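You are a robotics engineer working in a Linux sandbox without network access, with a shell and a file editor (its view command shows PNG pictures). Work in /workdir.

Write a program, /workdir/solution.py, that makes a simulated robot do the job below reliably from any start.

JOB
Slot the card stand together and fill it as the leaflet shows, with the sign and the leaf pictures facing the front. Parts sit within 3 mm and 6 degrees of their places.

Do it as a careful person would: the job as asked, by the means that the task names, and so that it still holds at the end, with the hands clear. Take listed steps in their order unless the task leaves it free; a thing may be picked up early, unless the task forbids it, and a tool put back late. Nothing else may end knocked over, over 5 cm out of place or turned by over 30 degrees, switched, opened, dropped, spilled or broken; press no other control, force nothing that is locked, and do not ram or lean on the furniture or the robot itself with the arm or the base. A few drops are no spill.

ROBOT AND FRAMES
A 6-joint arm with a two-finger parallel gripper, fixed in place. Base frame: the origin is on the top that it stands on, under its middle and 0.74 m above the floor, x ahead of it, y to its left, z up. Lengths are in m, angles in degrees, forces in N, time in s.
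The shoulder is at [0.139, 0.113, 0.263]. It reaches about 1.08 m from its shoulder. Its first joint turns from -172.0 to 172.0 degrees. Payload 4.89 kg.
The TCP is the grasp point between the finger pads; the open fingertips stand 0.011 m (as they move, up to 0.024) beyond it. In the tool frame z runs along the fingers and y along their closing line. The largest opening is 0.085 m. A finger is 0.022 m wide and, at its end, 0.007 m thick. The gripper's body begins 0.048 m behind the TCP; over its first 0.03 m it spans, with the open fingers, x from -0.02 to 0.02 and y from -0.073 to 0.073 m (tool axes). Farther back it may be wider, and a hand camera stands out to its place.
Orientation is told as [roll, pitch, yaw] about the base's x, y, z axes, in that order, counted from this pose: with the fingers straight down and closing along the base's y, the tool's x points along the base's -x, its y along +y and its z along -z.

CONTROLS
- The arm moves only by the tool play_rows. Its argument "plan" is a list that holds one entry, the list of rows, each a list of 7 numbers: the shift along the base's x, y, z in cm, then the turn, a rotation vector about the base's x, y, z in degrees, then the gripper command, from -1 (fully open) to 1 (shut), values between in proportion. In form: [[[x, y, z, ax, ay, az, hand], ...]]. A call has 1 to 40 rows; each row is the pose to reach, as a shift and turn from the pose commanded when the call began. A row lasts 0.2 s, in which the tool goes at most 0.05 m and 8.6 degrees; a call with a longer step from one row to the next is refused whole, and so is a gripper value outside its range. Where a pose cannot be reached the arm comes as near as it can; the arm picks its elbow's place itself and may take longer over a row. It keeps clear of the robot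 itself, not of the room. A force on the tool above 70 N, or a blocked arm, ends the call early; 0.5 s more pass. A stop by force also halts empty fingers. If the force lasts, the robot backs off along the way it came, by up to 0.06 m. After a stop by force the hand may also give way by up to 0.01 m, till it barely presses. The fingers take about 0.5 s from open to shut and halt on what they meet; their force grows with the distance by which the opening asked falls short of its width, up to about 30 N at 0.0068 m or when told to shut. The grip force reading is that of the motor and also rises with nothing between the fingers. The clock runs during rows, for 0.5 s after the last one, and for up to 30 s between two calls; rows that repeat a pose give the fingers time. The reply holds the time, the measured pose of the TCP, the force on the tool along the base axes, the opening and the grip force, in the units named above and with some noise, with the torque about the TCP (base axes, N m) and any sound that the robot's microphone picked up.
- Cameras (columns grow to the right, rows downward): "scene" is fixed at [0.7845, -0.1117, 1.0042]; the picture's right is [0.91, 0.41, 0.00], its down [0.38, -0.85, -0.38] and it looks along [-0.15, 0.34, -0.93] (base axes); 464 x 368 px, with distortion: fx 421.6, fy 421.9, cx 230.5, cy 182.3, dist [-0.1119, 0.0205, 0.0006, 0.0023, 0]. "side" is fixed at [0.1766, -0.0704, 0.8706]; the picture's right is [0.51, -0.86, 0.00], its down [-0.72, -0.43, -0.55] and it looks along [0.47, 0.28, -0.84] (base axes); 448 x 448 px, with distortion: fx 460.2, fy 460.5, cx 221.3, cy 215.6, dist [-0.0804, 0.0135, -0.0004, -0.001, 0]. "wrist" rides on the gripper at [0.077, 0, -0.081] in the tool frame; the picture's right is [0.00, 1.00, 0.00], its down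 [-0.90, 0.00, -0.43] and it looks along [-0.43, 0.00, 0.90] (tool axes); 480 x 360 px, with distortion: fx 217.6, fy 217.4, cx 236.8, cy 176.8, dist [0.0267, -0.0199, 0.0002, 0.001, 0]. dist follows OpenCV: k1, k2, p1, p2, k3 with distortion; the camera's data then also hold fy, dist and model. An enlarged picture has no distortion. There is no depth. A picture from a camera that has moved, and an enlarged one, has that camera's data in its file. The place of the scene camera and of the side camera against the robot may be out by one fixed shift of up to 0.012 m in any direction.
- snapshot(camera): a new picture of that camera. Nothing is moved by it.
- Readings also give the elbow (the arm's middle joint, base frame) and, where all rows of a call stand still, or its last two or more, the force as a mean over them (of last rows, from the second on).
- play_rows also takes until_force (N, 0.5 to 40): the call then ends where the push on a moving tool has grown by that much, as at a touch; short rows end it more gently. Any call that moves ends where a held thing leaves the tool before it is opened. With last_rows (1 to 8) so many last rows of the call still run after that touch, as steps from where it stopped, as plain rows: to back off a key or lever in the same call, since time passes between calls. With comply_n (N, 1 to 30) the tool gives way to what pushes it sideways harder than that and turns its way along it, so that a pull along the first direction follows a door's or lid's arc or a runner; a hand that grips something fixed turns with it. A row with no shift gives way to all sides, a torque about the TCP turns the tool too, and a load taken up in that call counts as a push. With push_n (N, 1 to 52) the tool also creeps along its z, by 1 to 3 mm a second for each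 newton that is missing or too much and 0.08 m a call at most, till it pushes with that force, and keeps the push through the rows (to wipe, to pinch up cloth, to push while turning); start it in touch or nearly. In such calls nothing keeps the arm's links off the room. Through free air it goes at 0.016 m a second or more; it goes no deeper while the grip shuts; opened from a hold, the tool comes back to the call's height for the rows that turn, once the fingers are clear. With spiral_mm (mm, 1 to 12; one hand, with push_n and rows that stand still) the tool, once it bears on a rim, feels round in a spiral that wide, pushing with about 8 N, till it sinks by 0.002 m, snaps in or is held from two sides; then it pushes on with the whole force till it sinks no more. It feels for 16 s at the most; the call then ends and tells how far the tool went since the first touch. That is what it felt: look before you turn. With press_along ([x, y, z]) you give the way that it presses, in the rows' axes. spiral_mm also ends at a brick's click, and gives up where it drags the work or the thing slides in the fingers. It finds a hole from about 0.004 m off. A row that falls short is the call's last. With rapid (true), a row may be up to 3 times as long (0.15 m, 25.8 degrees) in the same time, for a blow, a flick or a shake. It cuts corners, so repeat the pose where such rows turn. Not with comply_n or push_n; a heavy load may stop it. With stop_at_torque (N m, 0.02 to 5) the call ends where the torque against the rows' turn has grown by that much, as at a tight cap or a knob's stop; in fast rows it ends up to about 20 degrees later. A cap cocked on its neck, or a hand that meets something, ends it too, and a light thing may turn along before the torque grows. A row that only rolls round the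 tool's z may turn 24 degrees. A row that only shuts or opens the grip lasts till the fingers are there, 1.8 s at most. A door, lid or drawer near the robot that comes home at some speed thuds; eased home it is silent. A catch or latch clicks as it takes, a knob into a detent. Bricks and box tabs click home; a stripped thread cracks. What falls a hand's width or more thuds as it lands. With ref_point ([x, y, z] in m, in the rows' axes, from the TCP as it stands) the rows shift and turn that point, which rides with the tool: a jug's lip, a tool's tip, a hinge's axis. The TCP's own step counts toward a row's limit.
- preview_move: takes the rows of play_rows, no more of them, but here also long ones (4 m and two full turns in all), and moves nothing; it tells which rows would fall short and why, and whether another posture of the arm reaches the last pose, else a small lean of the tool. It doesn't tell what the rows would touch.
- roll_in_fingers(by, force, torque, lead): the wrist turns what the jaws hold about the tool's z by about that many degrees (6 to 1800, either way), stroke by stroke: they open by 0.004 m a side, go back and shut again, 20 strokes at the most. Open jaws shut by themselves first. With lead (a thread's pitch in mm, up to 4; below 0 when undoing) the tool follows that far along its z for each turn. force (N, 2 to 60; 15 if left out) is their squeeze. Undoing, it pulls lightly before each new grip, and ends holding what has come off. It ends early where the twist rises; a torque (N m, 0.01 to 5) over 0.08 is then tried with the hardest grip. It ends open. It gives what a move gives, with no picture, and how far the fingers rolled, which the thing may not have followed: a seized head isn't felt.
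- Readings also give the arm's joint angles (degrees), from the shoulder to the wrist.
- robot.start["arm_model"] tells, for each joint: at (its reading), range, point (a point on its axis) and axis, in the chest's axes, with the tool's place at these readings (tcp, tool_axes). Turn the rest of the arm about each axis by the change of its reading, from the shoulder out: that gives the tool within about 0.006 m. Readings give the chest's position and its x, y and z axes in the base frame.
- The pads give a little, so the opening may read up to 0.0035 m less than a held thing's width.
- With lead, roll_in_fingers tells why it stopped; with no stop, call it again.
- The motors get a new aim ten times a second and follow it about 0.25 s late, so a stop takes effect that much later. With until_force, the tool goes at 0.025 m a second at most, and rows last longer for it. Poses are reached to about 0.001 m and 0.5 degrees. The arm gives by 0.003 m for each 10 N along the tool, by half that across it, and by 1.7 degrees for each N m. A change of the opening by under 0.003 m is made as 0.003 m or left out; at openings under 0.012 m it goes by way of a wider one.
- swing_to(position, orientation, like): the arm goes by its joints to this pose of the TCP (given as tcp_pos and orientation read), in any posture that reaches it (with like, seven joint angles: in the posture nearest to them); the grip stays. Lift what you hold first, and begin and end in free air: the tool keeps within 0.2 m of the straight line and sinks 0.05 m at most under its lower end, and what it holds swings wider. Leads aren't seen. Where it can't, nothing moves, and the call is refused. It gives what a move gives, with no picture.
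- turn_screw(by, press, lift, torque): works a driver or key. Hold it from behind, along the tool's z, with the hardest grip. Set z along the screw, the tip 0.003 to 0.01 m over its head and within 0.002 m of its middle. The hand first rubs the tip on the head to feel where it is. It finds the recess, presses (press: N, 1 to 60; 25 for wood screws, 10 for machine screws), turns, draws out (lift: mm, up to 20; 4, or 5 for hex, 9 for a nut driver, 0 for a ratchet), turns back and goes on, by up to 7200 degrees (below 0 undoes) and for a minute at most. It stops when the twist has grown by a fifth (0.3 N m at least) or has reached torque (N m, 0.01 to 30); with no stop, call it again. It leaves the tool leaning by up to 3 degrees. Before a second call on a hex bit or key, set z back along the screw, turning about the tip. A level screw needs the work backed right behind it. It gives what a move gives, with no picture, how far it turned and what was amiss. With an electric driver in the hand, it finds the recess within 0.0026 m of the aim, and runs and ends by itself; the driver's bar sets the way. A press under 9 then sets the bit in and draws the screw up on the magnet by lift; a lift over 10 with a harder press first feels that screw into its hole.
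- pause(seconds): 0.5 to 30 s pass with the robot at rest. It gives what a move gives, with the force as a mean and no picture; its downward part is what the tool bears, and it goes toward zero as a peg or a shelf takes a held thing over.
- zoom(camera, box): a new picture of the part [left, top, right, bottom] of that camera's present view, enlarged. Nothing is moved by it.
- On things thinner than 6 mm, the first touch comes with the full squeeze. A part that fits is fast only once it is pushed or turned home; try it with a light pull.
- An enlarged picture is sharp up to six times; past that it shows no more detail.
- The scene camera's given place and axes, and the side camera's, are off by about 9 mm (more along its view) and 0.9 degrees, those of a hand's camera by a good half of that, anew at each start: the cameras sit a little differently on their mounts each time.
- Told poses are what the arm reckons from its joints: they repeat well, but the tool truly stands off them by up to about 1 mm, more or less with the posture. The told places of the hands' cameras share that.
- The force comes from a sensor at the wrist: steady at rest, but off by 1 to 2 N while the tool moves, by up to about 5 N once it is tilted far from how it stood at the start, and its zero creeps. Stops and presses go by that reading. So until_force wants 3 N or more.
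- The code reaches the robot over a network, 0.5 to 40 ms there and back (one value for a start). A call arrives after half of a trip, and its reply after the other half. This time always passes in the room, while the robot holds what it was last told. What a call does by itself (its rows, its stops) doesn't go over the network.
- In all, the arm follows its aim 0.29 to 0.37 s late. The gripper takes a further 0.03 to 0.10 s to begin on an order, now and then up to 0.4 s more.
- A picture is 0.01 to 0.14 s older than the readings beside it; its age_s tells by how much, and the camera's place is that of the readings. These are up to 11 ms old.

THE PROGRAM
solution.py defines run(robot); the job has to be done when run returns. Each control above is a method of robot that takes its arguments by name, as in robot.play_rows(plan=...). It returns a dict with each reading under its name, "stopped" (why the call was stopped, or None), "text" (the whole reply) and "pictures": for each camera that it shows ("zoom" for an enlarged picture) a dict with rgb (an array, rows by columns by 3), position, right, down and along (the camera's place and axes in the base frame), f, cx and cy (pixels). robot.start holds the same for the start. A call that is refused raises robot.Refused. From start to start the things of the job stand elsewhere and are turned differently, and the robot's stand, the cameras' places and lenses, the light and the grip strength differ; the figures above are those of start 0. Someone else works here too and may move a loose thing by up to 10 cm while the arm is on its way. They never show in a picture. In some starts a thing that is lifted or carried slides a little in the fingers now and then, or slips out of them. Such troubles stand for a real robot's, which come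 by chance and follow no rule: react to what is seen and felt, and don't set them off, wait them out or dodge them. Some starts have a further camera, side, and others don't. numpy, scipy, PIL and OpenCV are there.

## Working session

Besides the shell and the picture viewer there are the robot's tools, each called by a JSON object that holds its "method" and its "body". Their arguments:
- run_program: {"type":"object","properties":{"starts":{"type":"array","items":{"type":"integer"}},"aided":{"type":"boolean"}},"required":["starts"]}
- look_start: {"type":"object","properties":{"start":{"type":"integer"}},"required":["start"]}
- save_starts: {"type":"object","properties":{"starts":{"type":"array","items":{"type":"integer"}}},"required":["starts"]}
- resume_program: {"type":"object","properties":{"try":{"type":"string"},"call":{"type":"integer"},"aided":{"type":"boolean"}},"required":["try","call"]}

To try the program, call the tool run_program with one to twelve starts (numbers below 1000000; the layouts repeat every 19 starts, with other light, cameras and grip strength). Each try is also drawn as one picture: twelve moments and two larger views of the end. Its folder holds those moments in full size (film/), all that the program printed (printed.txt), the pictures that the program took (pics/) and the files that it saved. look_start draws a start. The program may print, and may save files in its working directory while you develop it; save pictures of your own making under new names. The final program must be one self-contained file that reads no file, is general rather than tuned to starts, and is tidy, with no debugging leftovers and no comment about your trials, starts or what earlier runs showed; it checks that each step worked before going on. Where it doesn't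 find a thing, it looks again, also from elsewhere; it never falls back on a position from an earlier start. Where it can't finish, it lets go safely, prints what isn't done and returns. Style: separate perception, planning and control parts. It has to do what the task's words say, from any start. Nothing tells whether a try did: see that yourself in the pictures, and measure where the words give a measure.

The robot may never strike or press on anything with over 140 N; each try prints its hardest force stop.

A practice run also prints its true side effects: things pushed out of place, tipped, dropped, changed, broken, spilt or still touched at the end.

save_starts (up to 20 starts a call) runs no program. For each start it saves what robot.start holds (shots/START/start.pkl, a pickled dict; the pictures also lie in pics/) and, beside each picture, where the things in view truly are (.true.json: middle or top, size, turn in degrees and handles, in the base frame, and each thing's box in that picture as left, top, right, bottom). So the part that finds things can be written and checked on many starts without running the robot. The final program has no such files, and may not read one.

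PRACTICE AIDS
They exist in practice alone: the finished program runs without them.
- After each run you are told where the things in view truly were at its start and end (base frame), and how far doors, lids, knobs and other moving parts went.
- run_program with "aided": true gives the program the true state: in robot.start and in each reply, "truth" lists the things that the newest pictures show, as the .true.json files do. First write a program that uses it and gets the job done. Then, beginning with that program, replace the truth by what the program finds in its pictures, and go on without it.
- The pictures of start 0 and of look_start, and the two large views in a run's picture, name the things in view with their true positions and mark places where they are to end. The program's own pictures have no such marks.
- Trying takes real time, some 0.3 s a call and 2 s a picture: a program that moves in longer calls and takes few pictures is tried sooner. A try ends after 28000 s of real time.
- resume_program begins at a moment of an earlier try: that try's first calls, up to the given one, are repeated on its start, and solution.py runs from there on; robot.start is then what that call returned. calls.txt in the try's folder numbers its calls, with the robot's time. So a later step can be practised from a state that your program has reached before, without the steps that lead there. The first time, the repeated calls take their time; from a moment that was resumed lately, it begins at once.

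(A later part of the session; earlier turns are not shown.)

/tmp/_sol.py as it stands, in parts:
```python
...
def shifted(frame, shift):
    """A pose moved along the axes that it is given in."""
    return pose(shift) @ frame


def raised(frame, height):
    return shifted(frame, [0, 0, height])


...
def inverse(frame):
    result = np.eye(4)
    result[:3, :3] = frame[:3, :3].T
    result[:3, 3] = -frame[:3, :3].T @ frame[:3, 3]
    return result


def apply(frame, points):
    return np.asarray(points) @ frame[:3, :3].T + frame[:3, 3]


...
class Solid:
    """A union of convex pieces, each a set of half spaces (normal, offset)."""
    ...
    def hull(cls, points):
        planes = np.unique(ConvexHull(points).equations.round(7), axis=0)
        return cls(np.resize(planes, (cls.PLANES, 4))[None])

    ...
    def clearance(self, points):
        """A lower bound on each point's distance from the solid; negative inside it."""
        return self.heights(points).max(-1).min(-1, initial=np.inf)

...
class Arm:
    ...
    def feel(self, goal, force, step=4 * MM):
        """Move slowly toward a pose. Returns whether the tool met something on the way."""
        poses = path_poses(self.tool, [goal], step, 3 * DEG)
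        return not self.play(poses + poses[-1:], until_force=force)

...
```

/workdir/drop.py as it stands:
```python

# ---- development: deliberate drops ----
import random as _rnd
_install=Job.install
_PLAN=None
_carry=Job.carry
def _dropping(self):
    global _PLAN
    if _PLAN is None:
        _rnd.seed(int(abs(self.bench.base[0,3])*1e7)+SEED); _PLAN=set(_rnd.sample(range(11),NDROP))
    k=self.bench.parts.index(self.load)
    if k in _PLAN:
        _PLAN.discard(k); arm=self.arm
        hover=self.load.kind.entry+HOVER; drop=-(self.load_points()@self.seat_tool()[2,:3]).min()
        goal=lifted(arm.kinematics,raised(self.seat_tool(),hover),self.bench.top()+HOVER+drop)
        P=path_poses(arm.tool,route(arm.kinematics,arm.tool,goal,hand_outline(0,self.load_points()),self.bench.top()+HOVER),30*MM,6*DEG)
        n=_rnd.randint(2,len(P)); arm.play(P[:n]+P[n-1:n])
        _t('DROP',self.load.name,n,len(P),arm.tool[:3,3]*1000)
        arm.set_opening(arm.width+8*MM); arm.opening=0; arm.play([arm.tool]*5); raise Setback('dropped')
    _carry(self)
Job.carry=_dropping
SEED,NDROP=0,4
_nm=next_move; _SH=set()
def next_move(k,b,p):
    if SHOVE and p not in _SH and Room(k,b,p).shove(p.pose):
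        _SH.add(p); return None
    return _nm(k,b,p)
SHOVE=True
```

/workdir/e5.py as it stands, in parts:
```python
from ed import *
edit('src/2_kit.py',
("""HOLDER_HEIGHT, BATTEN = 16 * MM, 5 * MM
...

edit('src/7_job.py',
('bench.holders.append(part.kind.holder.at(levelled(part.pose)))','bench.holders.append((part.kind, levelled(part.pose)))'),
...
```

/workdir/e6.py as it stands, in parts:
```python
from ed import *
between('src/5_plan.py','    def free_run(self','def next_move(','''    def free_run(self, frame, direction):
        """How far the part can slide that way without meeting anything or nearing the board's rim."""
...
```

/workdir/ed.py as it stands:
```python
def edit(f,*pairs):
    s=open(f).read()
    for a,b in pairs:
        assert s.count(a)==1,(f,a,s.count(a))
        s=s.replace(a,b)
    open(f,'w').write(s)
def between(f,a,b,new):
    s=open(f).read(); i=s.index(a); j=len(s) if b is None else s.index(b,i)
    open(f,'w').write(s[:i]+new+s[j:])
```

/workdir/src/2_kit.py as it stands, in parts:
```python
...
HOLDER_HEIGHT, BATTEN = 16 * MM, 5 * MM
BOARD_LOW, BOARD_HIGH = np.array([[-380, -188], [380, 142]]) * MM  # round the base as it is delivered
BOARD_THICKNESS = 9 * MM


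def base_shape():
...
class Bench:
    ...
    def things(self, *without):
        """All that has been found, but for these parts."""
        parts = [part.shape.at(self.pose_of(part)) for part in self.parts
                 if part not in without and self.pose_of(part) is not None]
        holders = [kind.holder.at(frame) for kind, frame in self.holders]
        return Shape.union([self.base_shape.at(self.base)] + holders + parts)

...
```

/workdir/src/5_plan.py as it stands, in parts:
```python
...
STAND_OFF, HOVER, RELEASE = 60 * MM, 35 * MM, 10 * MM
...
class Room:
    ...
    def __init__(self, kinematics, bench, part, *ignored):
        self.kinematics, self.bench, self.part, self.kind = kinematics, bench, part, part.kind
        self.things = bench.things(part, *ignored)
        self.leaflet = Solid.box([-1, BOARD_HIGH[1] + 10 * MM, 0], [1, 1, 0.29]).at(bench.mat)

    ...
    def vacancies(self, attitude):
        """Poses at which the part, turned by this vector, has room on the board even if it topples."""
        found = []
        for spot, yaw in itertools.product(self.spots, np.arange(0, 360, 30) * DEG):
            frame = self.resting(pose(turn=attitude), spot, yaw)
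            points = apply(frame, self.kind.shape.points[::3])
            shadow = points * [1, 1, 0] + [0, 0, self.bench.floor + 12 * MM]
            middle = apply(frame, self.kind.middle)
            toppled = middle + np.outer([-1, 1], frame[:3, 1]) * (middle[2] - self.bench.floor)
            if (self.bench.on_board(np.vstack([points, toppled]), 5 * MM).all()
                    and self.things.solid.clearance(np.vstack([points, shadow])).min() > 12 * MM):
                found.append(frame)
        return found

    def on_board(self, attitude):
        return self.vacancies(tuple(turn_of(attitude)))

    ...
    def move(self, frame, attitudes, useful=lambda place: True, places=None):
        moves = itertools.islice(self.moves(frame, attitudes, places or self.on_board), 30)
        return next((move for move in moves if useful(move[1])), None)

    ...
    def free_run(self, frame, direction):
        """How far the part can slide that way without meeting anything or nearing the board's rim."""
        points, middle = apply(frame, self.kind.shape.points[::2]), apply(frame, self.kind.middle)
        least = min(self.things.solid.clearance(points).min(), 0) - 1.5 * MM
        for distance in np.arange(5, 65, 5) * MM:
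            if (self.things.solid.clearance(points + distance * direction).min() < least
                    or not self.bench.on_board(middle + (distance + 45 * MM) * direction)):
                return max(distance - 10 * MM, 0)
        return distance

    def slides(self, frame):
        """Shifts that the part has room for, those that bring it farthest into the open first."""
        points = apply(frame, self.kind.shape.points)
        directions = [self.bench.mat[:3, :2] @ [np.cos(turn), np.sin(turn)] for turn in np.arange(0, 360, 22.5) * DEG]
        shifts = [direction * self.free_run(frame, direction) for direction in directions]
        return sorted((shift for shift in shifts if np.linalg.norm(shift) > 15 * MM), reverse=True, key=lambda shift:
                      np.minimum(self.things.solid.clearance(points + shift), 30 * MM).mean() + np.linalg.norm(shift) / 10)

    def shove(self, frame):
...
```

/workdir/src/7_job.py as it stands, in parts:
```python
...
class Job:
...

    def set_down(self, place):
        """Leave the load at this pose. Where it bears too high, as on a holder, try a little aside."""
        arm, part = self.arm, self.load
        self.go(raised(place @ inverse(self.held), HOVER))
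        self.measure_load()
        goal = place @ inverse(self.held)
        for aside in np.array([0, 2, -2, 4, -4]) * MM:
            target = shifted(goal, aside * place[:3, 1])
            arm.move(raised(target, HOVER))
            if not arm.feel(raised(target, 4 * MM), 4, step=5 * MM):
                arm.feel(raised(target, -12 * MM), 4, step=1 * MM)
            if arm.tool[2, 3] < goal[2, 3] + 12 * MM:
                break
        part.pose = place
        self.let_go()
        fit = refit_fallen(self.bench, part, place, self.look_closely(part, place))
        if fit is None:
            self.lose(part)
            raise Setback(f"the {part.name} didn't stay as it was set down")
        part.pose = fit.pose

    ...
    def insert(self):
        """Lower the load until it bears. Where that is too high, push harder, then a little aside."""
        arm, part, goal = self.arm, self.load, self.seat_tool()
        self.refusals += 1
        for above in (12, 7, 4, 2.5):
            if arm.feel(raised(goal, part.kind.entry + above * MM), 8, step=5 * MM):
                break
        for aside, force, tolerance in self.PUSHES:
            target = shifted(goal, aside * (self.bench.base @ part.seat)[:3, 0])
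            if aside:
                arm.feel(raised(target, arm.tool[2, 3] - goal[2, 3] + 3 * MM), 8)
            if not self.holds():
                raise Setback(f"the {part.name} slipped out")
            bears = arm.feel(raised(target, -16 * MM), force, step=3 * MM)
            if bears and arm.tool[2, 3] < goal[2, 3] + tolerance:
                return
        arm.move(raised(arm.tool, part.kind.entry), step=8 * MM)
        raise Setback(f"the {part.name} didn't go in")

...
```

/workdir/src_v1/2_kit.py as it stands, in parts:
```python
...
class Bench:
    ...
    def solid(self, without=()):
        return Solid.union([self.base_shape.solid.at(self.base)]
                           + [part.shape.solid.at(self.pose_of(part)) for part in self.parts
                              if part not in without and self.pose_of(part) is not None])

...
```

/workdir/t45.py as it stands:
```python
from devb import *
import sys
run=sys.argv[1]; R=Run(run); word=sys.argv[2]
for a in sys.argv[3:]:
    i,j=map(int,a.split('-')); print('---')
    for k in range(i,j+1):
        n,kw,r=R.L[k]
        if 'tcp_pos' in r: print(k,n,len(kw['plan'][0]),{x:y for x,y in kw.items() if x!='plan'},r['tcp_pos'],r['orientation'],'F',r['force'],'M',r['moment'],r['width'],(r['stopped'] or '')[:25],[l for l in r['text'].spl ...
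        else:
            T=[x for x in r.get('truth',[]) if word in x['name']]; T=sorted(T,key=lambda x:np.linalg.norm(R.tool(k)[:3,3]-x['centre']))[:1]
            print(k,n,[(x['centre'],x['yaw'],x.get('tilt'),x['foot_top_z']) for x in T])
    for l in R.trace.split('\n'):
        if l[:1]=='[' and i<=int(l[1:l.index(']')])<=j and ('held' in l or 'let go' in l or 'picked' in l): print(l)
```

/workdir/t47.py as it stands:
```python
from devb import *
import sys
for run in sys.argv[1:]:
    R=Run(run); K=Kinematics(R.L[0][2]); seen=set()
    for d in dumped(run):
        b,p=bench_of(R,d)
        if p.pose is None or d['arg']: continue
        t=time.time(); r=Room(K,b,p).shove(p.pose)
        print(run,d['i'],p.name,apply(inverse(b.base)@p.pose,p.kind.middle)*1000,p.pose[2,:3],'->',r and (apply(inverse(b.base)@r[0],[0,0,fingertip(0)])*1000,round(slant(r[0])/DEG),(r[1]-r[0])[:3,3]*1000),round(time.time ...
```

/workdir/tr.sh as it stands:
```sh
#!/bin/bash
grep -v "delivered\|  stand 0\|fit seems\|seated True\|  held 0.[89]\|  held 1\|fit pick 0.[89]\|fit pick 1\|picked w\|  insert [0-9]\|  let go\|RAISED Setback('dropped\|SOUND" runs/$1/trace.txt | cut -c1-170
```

View /workdir/pics/o.png

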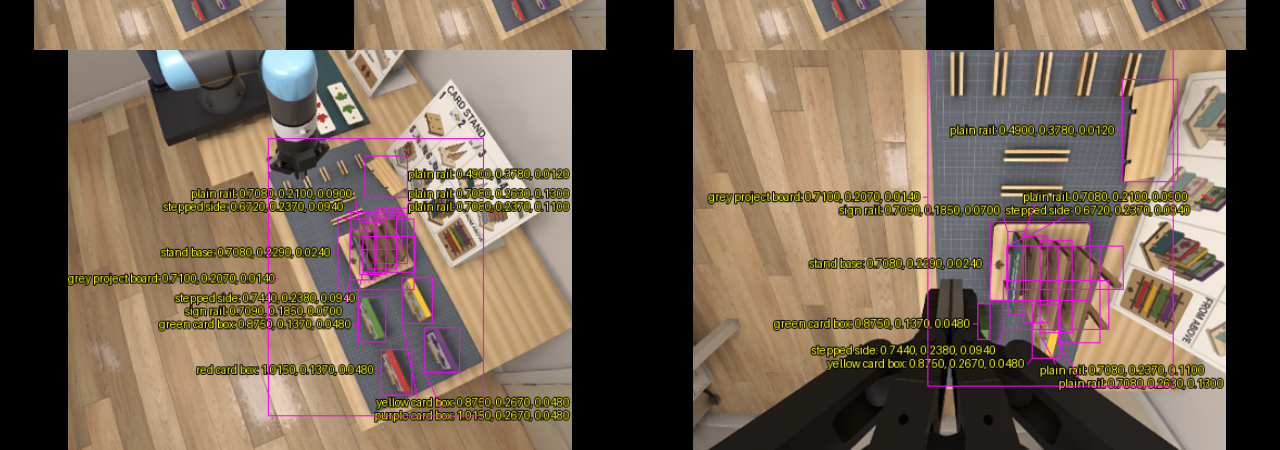

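```bash
cd /workdir && python t45.py 022_start39 side 83-101 | cut -c1-200; python t45.py 022_start39 side 124-134 | cut -c1-200; grep "delivered right" runs/022_start39/trace.txt
```

```text
---
83 play_rows 3 {} [0.7233, 0.248, 0.0852] [0.3, 25.1, 0.3] F [-0.6, -1.4, -1.7] M [0.21, 0.03, -0.14] 0.0365  []
84 play_rows 6 {} [0.7234, 0.2479, 0.1091] [0.3, 25.0, 0.3] F [-0.4, -1.4, -2.8] M [0.19, 0.08, -0.13] 0.0365  []
85 play_rows 23 {} [0.6146, 0.254, 0.1592] [0.1, -29.7, -0.1] F [0.3, 1.0, 1.2] M [-0.13, 0.18, -0.06] 0.0365  []
86 zoom [([0.625, 0.207, 0.11], 0.0, 0, [0.044, 0.176])]
87 zoom [([0.625, 0.207, 0.11], 0.0, 0, [0.044, 0.176])]
88 play_rows 2 {} [0.6145, 0.2539, 0.1592] [0.2, -30.1, 0.3] F [0.5, 1.0, 1.3] M [-0.1, 0.22, -0.05] 0.0365  []
89 play_rows 8 {'until_force': 4} [0.6156, 0.2542, 0.1421] [0.1, -30.2, 0.3] F [0.1, 1.2, 2.1] M [-0.14, 0.16, -0.04] 0.0365 stopped in row 6: the for []
90 play_rows 2 {} [0.6126, 0.2536, 0.1599] [0.0, -29.3, -0.1] F [0.9, 1.1, 1.1] M [-0.14, 0.25, -0.08] 0.0365  []
91 play_rows 8 {'until_force': 4} [0.6125, 0.2537, 0.1423] [0.1, -30.0, 0.3] F [1.2, 1.2, 2.9] M [-0.15, 0.18, -0.06] 0.0365 stopped in row 6: the for []
92 play_rows 2 {} [0.6175, 0.2535, 0.1594] [0.0, -29.4, 0.4] F [0.4, 0.5, 1.1] M [-0.06, 0.19, -0.03] 0.0365  []
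93 play_rows 8 {'until_force': 4} [0.6173, 0.2539, 0.1423] [0.1, -29.9, 0.3] F [0.5, 1.2, 2.5] M [-0.13, 0.18, -0.06] 0.0365 stopped in row 6: the for []
94 play_rows 2 {} [0.6106, 0.2536, 0.1595] [0.1, -29.6, -0.1] F [0.1, 1.2, 0.9] M [-0.16, 0.15, -0.07] 0.0365  []
95 play_rows 8 {'until_force': 4} [0.6108, 0.2546, 0.1424] [0.1, -29.7, -0.1] F [1.3, 0.8, 3.2] M [-0.15, 0.24, -0.04] 0.0365 stopped in row 6: the for []
96 play_rows 2 {} [0.6195, 0.253, 0.1595] [0.1, -29.7, 0.4] F [0.2, 1.1, 0.9] M [-0.15, 0.15, -0.09] 0.0365  []
97 play_rows 8 {'until_force': 4} [0.6195, 0.2544, 0.1423] [0.1, -29.8, 0.5] F [0.6, 0.7, 2.5] M [-0.11, 0.17, -0.03] 0.0365 stopped in row 6: the for []
98 play_rows 3 {} [0.6187, 0.254, 0.1421] [0.1, -29.8, 0.5] F [0.3, 1.4, 1.7] M [-0.17, 0.21, -0.06] 0.0464  []
99 play_rows 3 {} [0.6042, 0.2542, 0.1984] [0.1, -29.8, 0.5] F [0.7, 0.8, 0.5] M [-0.1, 0.18, -0.05] 0.0464  []
100 play_rows 19 {} [0.6191, 0.1864, 0.2321] [0.2, -10.1, 74.5] F [-0.6, -0.5, -0.1] M [0.05, -0.07, -0.03] 0.0464  []
101 zoom [([0.598, 0.208, 0.083], 0.0, 26, [0.022, 0.144])]
[84]   picked w 0.0365 [ 0.26 -0.1   0.33 -0.15  0.07 -0.04]
[87]   held 0.83/273/14 2 [0.35 0.39 0.09 0.02 0.08 0.02]
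[97]   let go 0.0365 c=[629.54 207.95  92.62] up=[ 0. -0.  1.] yaw=90 [0.6, 0.7, 2.5]
---
124 play_rows 6 {} [0.6016, 0.1593, 0.1011] [25.9, 13.0, -83.7] F [-0.1, 0.1, 0.4] M [-0.06, 0.04, -0.06] 0.0061  []
125 play_rows 19 {} [0.6246, 0.1591, 0.1035] [-0.1, 15.0, -90.3] F [-1.0, -1.0, 0.1] M [0.12, -0.12, -0.04] 0.0061  []
126 zoom [([0.625, 0.207, 0.111], 0.0, 0, [0.044, 0.177])]
127 zoom [([0.625, 0.207, 0.111], 0.0, 0, [0.044, 0.177])]
128 play_rows 2 {} [0.6249, 0.1582, 0.1036] [0.0, 14.4, -89.7] F [-0.9, -1.4, -0.1] M [0.17, -0.12, -0.04] 0.0061  []
129 play_rows 8 {'until_force': 4} [0.6241, 0.1588, 0.0712] [0.2, 14.9, -90.2] F [-0.1, -1.7, -0.5] M [0.19, -0.17, -0.03] 0.0061  []
130 play_rows 17 {'until_force': 4} [0.6242, 0.1586, 0.0683] [0.1, 14.9, -90.2] F [-1.2, -1.7, 1.1] M [0.19, -0.18, -0.04] 0.0061 stopped in row 6: the for []
131 play_rows 3 {} [0.6242, 0.1586, 0.0683] [0.1, 14.9, -90.2] F [-1.3, -1.8, 0.2] M [0.23, -0.17, -0.04] 0.016  []
132 play_rows 5 {} [0.6236, 0.1505, 0.1268] [0.1, 14.9, -90.2] F [-0.8, -1.4, -0.7] M [0.23, -0.11, -0.05] 0.016  []
133 play_rows 33 {} [0.6191, 0.1864, 0.2326] [-0.2, -9.9, 75.0] F [-0.7, -1.1, -0.2] M [0.17, -0.06, -0.05] 0.016  []
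134 zoom [([0.625, 0.207, 0.075], 0.0, 0, [0.009, 0.141])]
[124]   picked w 0.0061 [ 0.46 -0.23 -0.59  0.36 -0.07 -0.03]
[127]   held 0.88/109/16 2 [ 0.18 -0.36  1.68  0.   -0.19  0.02]
[130]   let go 0.0061 c=[624.74 207.49  75.76] up=[ 0. -0.  1.] yaw=90 [-1.2, -1.7, 1.1]
[19] delivered right stepped side [-134.77  -23.23    0.18   -0.11   -0.16   90.06]
```

```bash
cd /workdir && cat > e7.py <<'E'
from ed import *
between('src/2_kit.py','    def on_board(self','\n\n\n# =====','''    def insets(self, points):
        """How far these points lie inside the rim of the kit's board, as seen from above."""
        flat = apply(inverse(self.mat), points)[..., :2]
        return np.minimum(flat - BOARD_LOW, BOARD_HIGH - flat).min(-1)

    def altitudes(self, points, margin=0.0):
        """How high these points are above the board, or above the table if not inset by that margin."""
        return points[..., 2] - self.floor + BOARD_THICKNESS * (self.insets(points) < margin)''')
edit('src/2_kit.py',("BOARD_THICKNESS = 9 * MM\n","BOARD_THICKNESS = 9 * MM\nLEAFLET_ZONE = Solid.hull([(x, y, z) for x in (-1, 1) for y, z in ((0.16, 0), (0.25, 0.28), (1, 0.28), (1, 0))])\n"))
edit('src/5_plan.py',
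("Solid.box([-1, BOARD_HIGH[1] + 10 * MM, 0], [1, 1, 0.29]).at(bench.mat)","LEAFLET_ZONE.at(bench.mat)"),
("self.bench.on_board(np.vstack([points, toppled]), 5 * MM).all()","self.bench.insets(np.vstack([points, toppled])).min() > 5 * MM"),
("""        least = min(self.things.solid.clearance(points).min(), 0) - 1.5 * MM
        for distance in np.arange(5, 65, 5) * MM:
            if (self.things.solid.clearance(points + distance * direction).min() < least
                    or not self.bench.on_board(middle + (distance + 45 * MM) * direction)):
""","""        least = min(self.things.solid.clearance(points).min(), 0) - 1.5 * MM
        inset = min(self.bench.insets(middle), 60 * MM) - 1 * MM
        for distance in np.arange(5, 65, 5) * MM:
            if (self.things.solid.clearance(points + distance * direction).min() < least
                    or self.bench.insets(middle + distance * direction) < inset):
"""),
("""        return sorted((shift for shift in shifts if np.linalg.norm(shift) > 15 * MM), reverse=True, key=lambda shift:
                      np.minimum(self.things.solid.clearance(points + shift), 30 * MM).mean() + np.linalg.norm(shift) / 10)
""","""
        def gain(shift):
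            room = np.minimum(self.things.solid.clearance(points + shift), self.bench.insets(points + shift))
            return np.minimum(room, 30 * MM).mean() + np.linalg.norm(shift) / 10

        return sorted((shift for shift in shifts if np.linalg.norm(shift) > 15 * MM), key=gain, reverse=True)
"""))
edit('src/7_job.py',
("""        for aside in np.array([0, 2, -2, 4, -4]) * MM:
            target = shifted(goal, aside * place[:3, 1])
            arm.move(raised(target, HOVER))
            if not arm.feel(raised(target, 4 * MM), 4, step=5 * MM):
""","""        for aside in np.array([0, 1, -1, 2, -2]) * MM:
            target = shifted(goal, aside * place[:3, 1])
            self.close_in(raised(target, HOLDER_HEIGHT + 2 * MM))
            if not arm.feel(raised(target, 4 * MM), 4, step=5 * MM):
"""),
("""        for above in (12, 7, 4, 2.5):
            if arm.feel(raised(goal, part.kind.entry + above * MM), 8, step=5 * MM):
                break
""","""        self.close_in(raised(goal, part.kind.entry))
"""),
("""    def set_down(self, place):""",'''    def close_in(self, goal):
        """Come to just above a pose in short moves, each of which takes out the error of the last."""
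        for above in np.array([12, 7, 4, 2.5]) * MM:
            if self.arm.feel(raised(goal, above), 8, step=5 * MM):
                return

    def set_down(self, place):'''))
E
python e7.py; python t32.py 022_start42 | tail -2; python t47.py 022_start42 | tail -2; sed -i 's/^SHOVE=True/SHOVE=False/' drop.py; ./build.sh rec.py drop.py
```

```text
022_start42 268 plain rail 4 [-216.52  150.59    4.21] [-0.01 -1.    0.01] -> ('plain rail 4', 'edges', 60, 45, 45, 22, array([231.78, -30.24,  68.53]), array([-1.,  0.,  0.])) 8.4
022_start42 268 plain rail 4 [-216.52  150.59    4.21] [-0.01 -1.    0.01] -> (array([-302.26,  176.74,    5.03]), 20, array([ 64.7 , -26.73,   0.  ])) 0.3
2230 solution.py
```

{"method": "run_program", "body": {"starts": [44,45,46,47,48,49], "aided": true}}

```text
start 44: the program ran to its end; ended at 1116 s after 493 calls; force stops 0; side effects: none; picture: runs/027_start44/film.png
truly, at the start (base frame, m): stand base middle [0.624, -0.316, 0.024], turned -44.0 degrees; stepped side middle [0.511, -0.239, 0.075], turned -44.0 degrees; stepped side middle [0.471, -0.201, 0.075], turned -44.0 degrees; sign rail middle [0.308, -0.22, 0.039], turned -44.0 degrees; plain rail middle [0.35, -0.176, 0.039], turned -44.0 degrees; plain rail middle [0.391, -0.133, 0.039], turned -44.0 degrees; plain rail middle [0.433, -0.09, 0.039], turned -44.0 degrees; plain rail middle [0.474, -0.046, 0.039], turned -44.0 degrees; red card box middle [0.78, -0.595, 0.048], turned -44.0 degrees; yellow card box middle [0.769, -0.404, 0.048], turned -44.0 degrees; green card box middle [0.679, -0.498, 0.048], turned -44.0 degrees; purple card box middle [0.87, -0.501, 0.048], turned -44.0 degrees; grey project board middle [0.608, -0.333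, 0.014], turned -44.0 degrees
truly, at the end (base frame, m): stand base middle [0.624, -0.317, 0.024], turned -44.0 degrees; stepped side middle [0.655, -0.336, 0.094], turned -44.0 degrees; stepped side middle [0.603, -0.287, 0.094], turned -44.0 degrees; sign rail middle [0.592, -0.35, 0.07], turned -44.0 degrees; plain rail middle [0.629, -0.312, 0.11], turned -44.0 degrees; plain rail middle [0.61, -0.331, 0.09], turned -44.0 degrees; plain rail middle [0.646, -0.294, 0.13], turned -44.0 degrees; plain rail middle [0.383, -0.249, 0.077], turned -49.0 degrees; red card box middle [0.78, -0.595, 0.048], turned -44.0 degrees; yellow card box middle [0.769, -0.404, 0.048], turned -44.0 degrees; green card box middle [0.679, -0.498, 0.048], turned -44.0 degrees; purple card box middle [0.87, -0.501, 0.048], turned -44.0 degrees
Setback: dropped
Setback: dropped
Setback: dropped
Setback: dropped
Setback: the fingers missed the plain rail 4
Setback: the fingers missed the plain rail 4
Setback: the fingers missed the plain rail 4
Setback: the fingers missed the plain rail 4
Setback: the fingers missed the plain rail 4
Setback: the fingers missed the plain rail 4
Setback: the fingers missed the plain rail 4
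Setback: the fingers missed the plain rail 4
Setback: the fingers missed the plain rail 4
Stopped, because there were too many setbacks. Not in place: plain rail 4, red card box, yellow card box, green card box, purple card box.
cpu 243 calls 494

start 45: the program ran to its end; ended at 626 s after 304 calls; force stops 0; side effects: stand cards0 on the floor; picture: runs/027_start45/film.png
truly, at the start (base frame, m): stand base middle [0.636, -0.311, 0.024], turned -45.0 degrees; stepped side middle [0.524, -0.231, 0.075], turned -45.0 degrees; stepped side middle [0.486, -0.192, 0.075], turned -45.0 degrees; sign rail middle [0.322, -0.207, 0.039], turned -45.0 degrees; plain rail middle [0.365, -0.165, 0.039], turned -45.0 degrees; plain rail middle [0.407, -0.122, 0.039], turned -45.0 degrees; plain rail middle [0.45, -0.08, 0.039], turned -45.0 degrees; plain rail middle [0.492, -0.038, 0.039], turned -45.0 degrees; red card box middle [0.784, -0.593, 0.048], turned -45.0 degrees; yellow card box middle [0.778, -0.402, 0.048], turned -45.0 degrees; green card box middle [0.686, -0.494, 0.048], turned -45.0 degrees; purple card box middle [0.877, -0.502, 0.048], turned -45.0 degrees
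truly, at the end (base frame, m): stand base middle [0.636, -0.311, 0.024], turned -45.0 degrees; stepped side middle [0.666, -0.332, 0.094], turned -45.0 degrees; stepped side middle [0.615, -0.281, 0.094], turned -45.0 degrees; sign rail middle [0.603, -0.344, 0.07], turned -45.0 degrees; plain rail middle [0.621, -0.325, 0.09], turned -45.0 degrees; plain rail middle [0.64, -0.307, 0.11], turned -45.0 degrees; plain rail middle [0.659, -0.289, 0.13], turned -45.0 degrees; plain rail middle [0.677, -0.27, 0.15], turned -45.0 degrees; red card box middle [1.187, -0.982, -0.701], turned -45.0 degrees; yellow card box middle [0.778, -0.402, 0.048], turned -45.0 degrees; green card box middle [0.686, -0.494, 0.048], turned -45.0 degrees; purple card box middle [0.877, -0.502, 0.048], turned -45.0 degrees
Setback: dropped
Setback: dropped
Setback: dropped
Setback: dropped
Stopped, because the red card box wasn't found. Not in place: red card box, yellow card box, green card box, purple card box.
cpu 126 calls 305

start 46: the program ran to its end; ended at 3158 s after 1347 calls; force stops 0; side effects: none; picture: runs/027_start46/film.png
truly, at the start (base frame, m): stand base middle [0.76, 0.231, 0.024], turned 0.0 degrees; stepped side middle [0.625, 0.208, 0.075], turned 0.0 degrees; stepped side middle [0.57, 0.208, 0.075], turned 0.0 degrees; sign rail middle [0.465, 0.082, 0.039], turned 0.0 degrees; plain rail middle [0.465, 0.142, 0.039], turned 0.0 degrees; plain rail middle [0.465, 0.202, 0.039], turned 0.0 degrees; plain rail middle [0.465, 0.262, 0.039], turned 0.0 degrees; plain rail middle [0.465, 0.322, 0.039], turned 0.0 degrees; red card box middle [1.065, 0.137, 0.048], turned 0.0 degrees; yellow card box middle [0.925, 0.267, 0.048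], turned 0.0 degrees; green card box middle [0.925, 0.137, 0.048], turned 0.0 degrees; purple card box middle [1.065, 0.267, 0.048], turned 0.0 degrees; grey project board middle [0.76, 0.207, 0.014], turned 0.0 degrees; felt pad middle [0.237, 0.177, 0.024], turned 0.0 degrees; red leaf blotter middle [0.237, 0.275, 0.024], turned 0.0 degrees
truly, at the end (base frame, m): stand base middle [0.76, 0.23, 0.024], turned 0.0 degrees; stepped side middle [0.796, 0.238, 0.094], turned 0.0 degrees; stepped side middle [0.724, 0.238, 0.094], turned 0.0 degrees; sign rail middle [0.76, 0.185, 0.07], turned 0.0 degrees; plain rail middle [0.76, 0.21, 0.09], turned 0.0 degrees; plain rail middle [0.76, 0.236, 0.11], turned 0.0 degrees; plain rail middle [0.76, 0.262, 0.13], turned 0.0 degrees; plain rail middle [0.76, 0.288, 0.15], turned 0.0 degrees; red card box middle [0.761, 0.198, 0.119], turned 0.0 degrees; yellow card box middle [0.94, 0.202, 0.017], turned 0.0 degrees; green card box middle [0.54, 0.113, 0.048], turned 0.0 degrees; purple card box middle [1.065, 0.267, 0.048], turned 0.0 degrees; grey project board middle [0.76, 0.207, 0.014], turned 0.0 degrees; felt pad middle [0.237, 0.177, 0.024], turned 0.0 degrees; red leaf blotter middle [0.237, 0.275, 0.024], turned 0.0 degrees
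Setback: dropped
Setback: dropped
Setback: dropped
Setback: the yellow card box isn't upright yet
Setback: the yellow card box isn't upright yet
Setback: the yellow card box isn't upright yet
Setback: stopped in row 4: the held thing left the tool; the commanded pose is now the measured one
Setback: the yellow card box isn't upright yet
Setback: the yellow card box isn't upright yet
Setback: stopped in row 5: the held thing left the tool; the commanded pose is now the measured one
Setback: stopped in row 14: the held thing left the tool; the commanded pose is now the measured one
Setback: stopped in row 6: the held thing left the tool; the commanded pose is now the measured one
Stopped, because there were too many setbacks. Not in place: yellow card box, green card box, purple card box.
cpu 919 calls 1348

start 47: the program ran to its end; ended at 649 s after 325 calls; force stops 0; side effects: stand cards0 on the floor; picture: runs/027_start47/film.png
truly, at the start (base frame, m): stand base middle [0.76, 0.231, 0.024], turned 0.0 degrees; stepped side middle [0.625, 0.208, 0.075], turned 0.0 degrees; stepped side middle [0.57, 0.208, 0.075], turned 0.0 degrees; sign rail middle [0.465, 0.082, 0.039], turned 0.0 degrees; plain rail middle [0.465, 0.142, 0.039], turned 0.0 degrees; plain rail middle [0.465, 0.202, 0.039], turned 0.0 degrees; plain rail middle [0.465, 0.262, 0.039], turned 0.0 degrees; plain rail middle [0.465, 0.322, 0.039], turned 0.0 degrees; red card box middle [1.065, 0.137, 0.048], turned 0.0 degrees; yellow card box middle [0.925, 0.267, 0.048], turned 0.0 degrees; green card box middle [0.925, 0.137, 0.048], turned 0.0 degrees; purple card box middle [1.065, 0.267, 0.048], turned 0.0 degrees
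truly, at the end (base frame, m): stand base middle [0.76, 0.23, 0.024], turned 0.0 degrees; stepped side middle [0.796, 0.238, 0.094], turned 0.0 degrees; stepped side middle [0.724, 0.238, 0.094], turned 0.0 degrees; sign rail middle [0.76, 0.185, 0.07], turned 0.0 degrees; plain rail middle [0.76, 0.236, 0.11], turned 0.0 degrees; plain rail middle [0.76, 0.21, 0.09], turned 0.0 degrees; plain rail middle [0.76, 0.262, 0.13], turned 0.0 degrees; plain rail middle [0.76, 0.288, 0.15], turned 0.0 degrees; red card box middle [1.251, 0.208, -0.732], turned 55.0 degrees; yellow card box middle [0.925, 0.267, 0.048], turned 0.0 degrees; green card box middle [0.925, 0.137, 0.048], turned 0.0 degrees; purple card box middle [1.065, 0.267, 0.048], turned 0.0 degrees
Setback: dropped
Setback: dropped
Setback: dropped
Setback: dropped
Stopped, because the red card box wasn't found. Not in place: red card box, yellow card box, green card box, purple card box.
cpu 131 calls 326

start 48: the program ran to its end; ended at 886 s after 433 calls; force stops 0; side effects: none; picture: runs/027_start48/film.png
truly, at the start (base frame, m): stand base middle [0.763, 0.22, 0.024], turned -1.0 degrees; stepped side middle [0.628, 0.199, 0.075], turned -1.0 degrees; stepped side middle [0.573, 0.2, 0.075], turned -1.0 degrees; sign rail middle [0.466, 0.075, 0.039], turned -1.0 degrees; plain rail middle [0.467, 0.135, 0.039], turned -1.0 degrees; plain rail middle [0.467, 0.195, 0.039], turned -1.0 degrees; plain rail middle [0.468, 0.255, 0.039], turned -1.0 degrees; plain rail middle [0.469, 0.315, 0.039], turned -1.0 degrees; red card box middle [1.067, 0.123, 0.048], turned -1.0 degrees; yellow card box middle [0.928, 0.255, 0.048], turned -1.0 degrees; green card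 box middle [0.927, 0.125, 0.048], turned -1.0 degrees; purple card box middle [1.068, 0.253, 0.048], turned -1.0 degrees
truly, at the end (base frame, m): stand base middle [0.763, 0.22, 0.024], turned -1.0 degrees; stepped side middle [0.8, 0.227, 0.094], turned -1.0 degrees; stepped side middle [0.727, 0.228, 0.094], turned -1.0 degrees; sign rail middle [0.762, 0.174, 0.07], turned -1.0 degrees; plain rail middle [0.763, 0.2, 0.09], turned -1.0 degrees; plain rail middle [0.763, 0.226, 0.11], turned -1.0 degrees; plain rail middle [0.764, 0.252, 0.13], turned -1.0 degrees; plain rail middle [0.765, 0.278, 0.15], turned -1.0 degrees; red card box middle [0.762, 0.186, 0.119], turned -1.0 degrees; yellow card box middle [0.763, 0.211, 0.139], turned -1.0 degrees; green card box middle [0.763, 0.238, 0.159], turned -2.0 degrees; purple card box middle [0.764, 0.265, 0.179], turned -1.0 degrees
Setback: dropped
Setback: dropped
Setback: dropped
Setback: dropped
cpu 195 calls 434

start 49: the program ran to its end; ended at 812 s after 420 calls; force stops 0; side effects: none; picture: runs/027_start49/film.png
truly, at the start (base frame, m): stand base middle [0.625, -0.324, 0.024], turned -44.0 degrees; stepped side middle [0.512, -0.246, 0.075], turned -44.0 degrees; stepped side middle [0.473, -0.208, 0.075], turned -44.0 degrees; sign rail middle [0.31, -0.225, 0.039], turned -44.0 degrees; plain rail middle [0.351, -0.182, 0.039], turned -44.0 degrees; plain rail middle [0.393, -0.139, 0.039], turned -44.0 degrees; plain rail middle [0.435, -0.096, 0.039], turned -44.0 degrees; plain rail middle [0.477, -0.053, 0.039], turned -44.0 degrees; red card box middle [0.778, -0.603, 0.048], turned -44.0 degrees; yellow card box middle [0.768, -0.413, 0.048], turned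 -44.0 degrees; green card box middle [0.678, -0.506, 0.048], turned -44.0 degrees; purple card box middle [0.869, -0.51, 0.048], turned -44.0 degrees; grey project board middle [0.608, -0.341, 0.014], turned -44.0 degrees
truly, at the end (base frame, m): stand base middle [0.624, -0.324, 0.024], turned -44.0 degrees; stepped side middle [0.655, -0.344, 0.094], turned -44.0 degrees; stepped side middle [0.603, -0.294, 0.094], turned -44.0 degrees; sign rail middle [0.592, -0.357, 0.07], turned -45.0 degrees; plain rail middle [0.628, -0.32, 0.11], turned -44.0 degrees; plain rail middle [0.61, -0.339, 0.09], turned -44.0 degrees; plain rail middle [0.646, -0.301, 0.13], turned -44.0 degrees; plain rail middle [0.665, -0.282, 0.15], turned -44.0 degrees; red card box middle [0.602, -0.348, 0.119], turned -44.0 degrees; yellow card box middle [0.619, -0.329, 0.139], turned -44.0 degrees; green card box middle [0.638, -0.311, 0.159], turned -44.0 degrees; purple card box middle [0.657, -0.293, 0.179], turned -44.0 degrees; grey project board middle [0.608, -0.341, 0.014], turned -44.0 degrees
Setback: dropped
Setback: stopped in row 14: the held thing left the tool; the commanded pose is now the measured one
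Setback: dropped
Setback: dropped
Setback: the plain rail 3 didn't go in
Setback: dropped
cpu 147 calls 421
```

```bash
cd /workdir; ./tr.sh 027_start44 | tail -32 | head -24; echo; for r in 022_start38 027_start45 027_start47; do ./tr.sh $r | grep -B1 "DROP red"; done; echo; ./tr.sh 027_start46 | grep -A26 "DROP yellow"
```

```text
[372] pick RAISED Setback('the fingers missed the plain rail 4')
[372] install RAISED Setback('the fingers missed the plain rail 4')
[380]    find_fallen plain rail 4 0.90/344/19 c=[ 383.59 -248.38   77.7 ] up=[-1.  0. -0.] yaw=-54 9s
[386]    refit_fallen plain rail 4 0.98/373/24 c=[ 383.28 -248.09   79.02] up=[-1.  0. -0.] yaw=-42 3s
[386] == plain rail 4 [-12.   0.  64.] 0
[392] pick RAISED Setback('the fingers missed the plain rail 4')
[392] install RAISED Setback('the fingers missed the plain rail 4')
[400]    find_fallen plain rail 4 0.92/351/19 c=[ 383.55 -248.3    77.77] up=[-1.  0.  0.] yaw=-80 10s
[406]    refit_fallen plain rail 4 0.98/376/22 c=[ 383.46 -248.14   78.91] up=[-1.  0. -0.] yaw=-25 2s
[406] == plain rail 4 [-12.   0.  64.] 0
[412] pick RAISED Setback('the fingers missed the plain rail 4')
[412] install RAISED Setback('the fingers missed the plain rail 4')
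[420]    find_fallen plain rail 4 0.93/353/20 c=[ 383.41 -248.2    77.95] up=[-1.  0.  0.] yaw=-75 10s
[426]    refit_fallen plain rail 4 0.99/373/23 c=[ 383.66 -247.97   78.88] up=[-1.  0. -0.] yaw=-2 3s
[426] == plain rail 4 [-12.   0.  64.] 0
[432] pick RAISED Setback('the fingers missed the plain rail 4')
[432] install RAISED Setback('the fingers missed the plain rail 4')
[440]    find_fallen plain rail 4 0.93/354/19 c=[ 383.48 -248.17   78.04] up=[-1.  0. -0.] yaw=-66 9s
[446]    refit_fallen plain rail 4 0.98/377/22 c=[ 383.62 -248.1    78.79] up=[-1.  0. -0.] yaw=-37 2s
[446] == plain rail 4 [-12.   0.  64.] 0
[452] pick RAISED Setback('the fingers missed the plain rail 4')
[452] install RAISED Setback('the fingers missed the plain rail 4')
[460]    find_fallen plain rail 4 0.92/351/19 c=[ 383.45 -248.24   77.84] up=[-1.  0. -0.] yaw=-57 9s
[466]    refit_fallen plain rail 4 0.98/373/22 c=[ 383.75 -248.06   78.44] up=[-1.  0. -0.] yaw=8 2s

[179] == red card box [-12.   0.  84.] 0
[187] DROP red card box 6 18 [907.5 144.2 253.5]
[231] == red card box [-3.  0. 85.] 8
[239] DROP red card box 6 18 [ 759.7 -558.   260.1]
[252] == red card box [-9.  0. 86.] 23
[260] DROP red card box 5 17 [1004.7  146.9  247.8]

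[259] DROP yellow card box 6 15 [936.7 260.7 256.4]
[269]    find_fallen yellow card box 0.98/353/21 c=[914.   304.25  25.72] up=[-0.   -0.97 -0.23] yaw=2 8s
[277]    refit_fallen yellow card box 0.96/551/22 c=[913.67 304.2   26.73] up=[ 0.   -0.97 -0.22] yaw=2 3s
[277]   MOVE None 54s
[277]   SHOVE ('[ 886.94  353.86   46.65  -90.44 -135.16  -15.95]', array([ 26.7 , -64.71,   0.  ]))
[287]    find_fallen yellow card box 0.75/245/11 c=[935.32 255.83  29.  ] up=[ 0.05 -1.   -0.02] yaw=11 9s
[295]    refit_fallen yellow card box 0.78/417/14 c=[934.04 260.01  31.43] up=[-0.   -1.    0.01] yaw=-169 4s
[295]   MOVE None 49s
[295]   SHOVE ('[962.   213.98  52.29 138.9  -92.94  24.49]', array([-13.35,  32.35,   0.  ]))
[305]    find_fallen yellow card box 0.89/386/18 c=[914.76 278.62  31.28] up=[ 0. -1.  0.] yaw=33 9s
[313]    refit_fallen yellow card box 0.97/509/23 c=[914.58 278.55  31.63] up=[ 0. -1.  0.] yaw=33 2s
[313]   MOVE None 38s
[313]   SHOVE ('[ 898.91  338.4    58.18  149.6  -100.1     0.  ]', array([ 26.7 , -64.71,   0.  ]))
[323]    find_fallen yellow card box 0.80/210/16 c=[927.53 223.57  26.04] up=[ 0.   -0.98  0.22] yaw=7 8s
[331]    refit_fallen yellow card box 0.74/409/11 c=[932.21 224.19  26.33] up=[-0.   -0.98  0.21] yaw=7 5s
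[331]   MOVE ('green card box', 'faces', 15, 'slants', 0, 0, 'area', 351, 'c=[-220.64 -117.43   39.48] up=[0. 0. 1.] yaw=-0') 42s
[331] == green card box [11.  0. 84.] 0
[357]    refit_fallen green card box 0.98/353/24 c=[540.77 112.16  48.87] up=[-0.  0.  1.] yaw=0 2s
[357]   MOVE ('yellow card box', 'edges', 78, 'slants', 12, 0, 'area', 117, 'c=[179.62 -28.61   7.98] up=[ 0. -1.  0.] yaw=-0') 12s
[357] == yellow card box [  2. -16.  39.] 90
[383]    refit_fallen yellow card box 0.98/518/24 c=[939.6  202.07  17.9 ] up=[ 0. -1.  0.] yaw=0 2s
[383]   MOVE ('yellow card box', 'edges', 78, 'slants', 0, 0, 'area', 117, 'c=[179.62 -28.61   7.98] up=[ 0. -1.  0.] yaw=-0') 10s
[383] == yellow card box [  2. -16.  39.] 90
[409]    refit_fallen yellow card box 1.00/520/24 c=[941.17 202.03  18.07] up=[-0. -1.  0.] yaw=-0 2s
[409] install RAISED Setback("the yellow card box isn't upright yet")
[409]   MOVE ('yellow card box', 'edges', 78, 'slants', 0, 0, 'area', 117, 'c=[179.62 -28.61   7.98] up=[ 0. -1.  0.] yaw=-0') 10s
[409] == yellow card box [  2. -16.  39.] 90
```

```bash
cd /workdir && wc -l src/*.py && ls && ls runs 2>/dev/null | tail -20
```

```text
    24 src/0_head.py
   215 src/1_geometry.py
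   273 src/2_kit.py
   282 src/3_view.py
   406 src/4_search.py
   469 src/5_plan.py
   100 src/6_control.py
   370 src/7_job.py
  2139 total
__pycache__
build.sh
cal1.py
cal2.py
cal3.py
dev.py
devb.py
devfit.py
drop.py
e1.py
e2.py
e3.py
e4.py
e5.py
e6.py
e7.py
ed.py
explib.py
he0.npy
heldset.py
mont.py
pics
r1.py
rec.py
runs
shots
solution.py
src
src_v1
start0
t1.py
t10.py
t11.py
t12.py
t13.py
t14.py
t15.py
t16.py
t17.py
t18.py
t19.py
t2.py
t20.py
t21.py
t22.py
t23.py
t24.py
t25.py
t26.py
t27.py
t28.py
t29.py
t3.py
t30.py
t31.py
t32.py
t33.py
t34.py
t35.py
t36.py
t37.py
t38.py
t39.py
t4.py
t40.py
t41.py
t42.py
t43.py
t44.py
t45.py
t46.py
t47.py
t48.py
t5.py
t6.py
t7.py
t8.py
t9.py
tr.sh
x1.py
018_start37
019_start37
020_start37
021_start34
022_start38
022_start39
022_start40
022_start41
022_start42
022_start43
023_start41
024_start41
025_start41
026_start41
027_start44
027_start45
027_start46
027_start47
027_start48
027_start49
```

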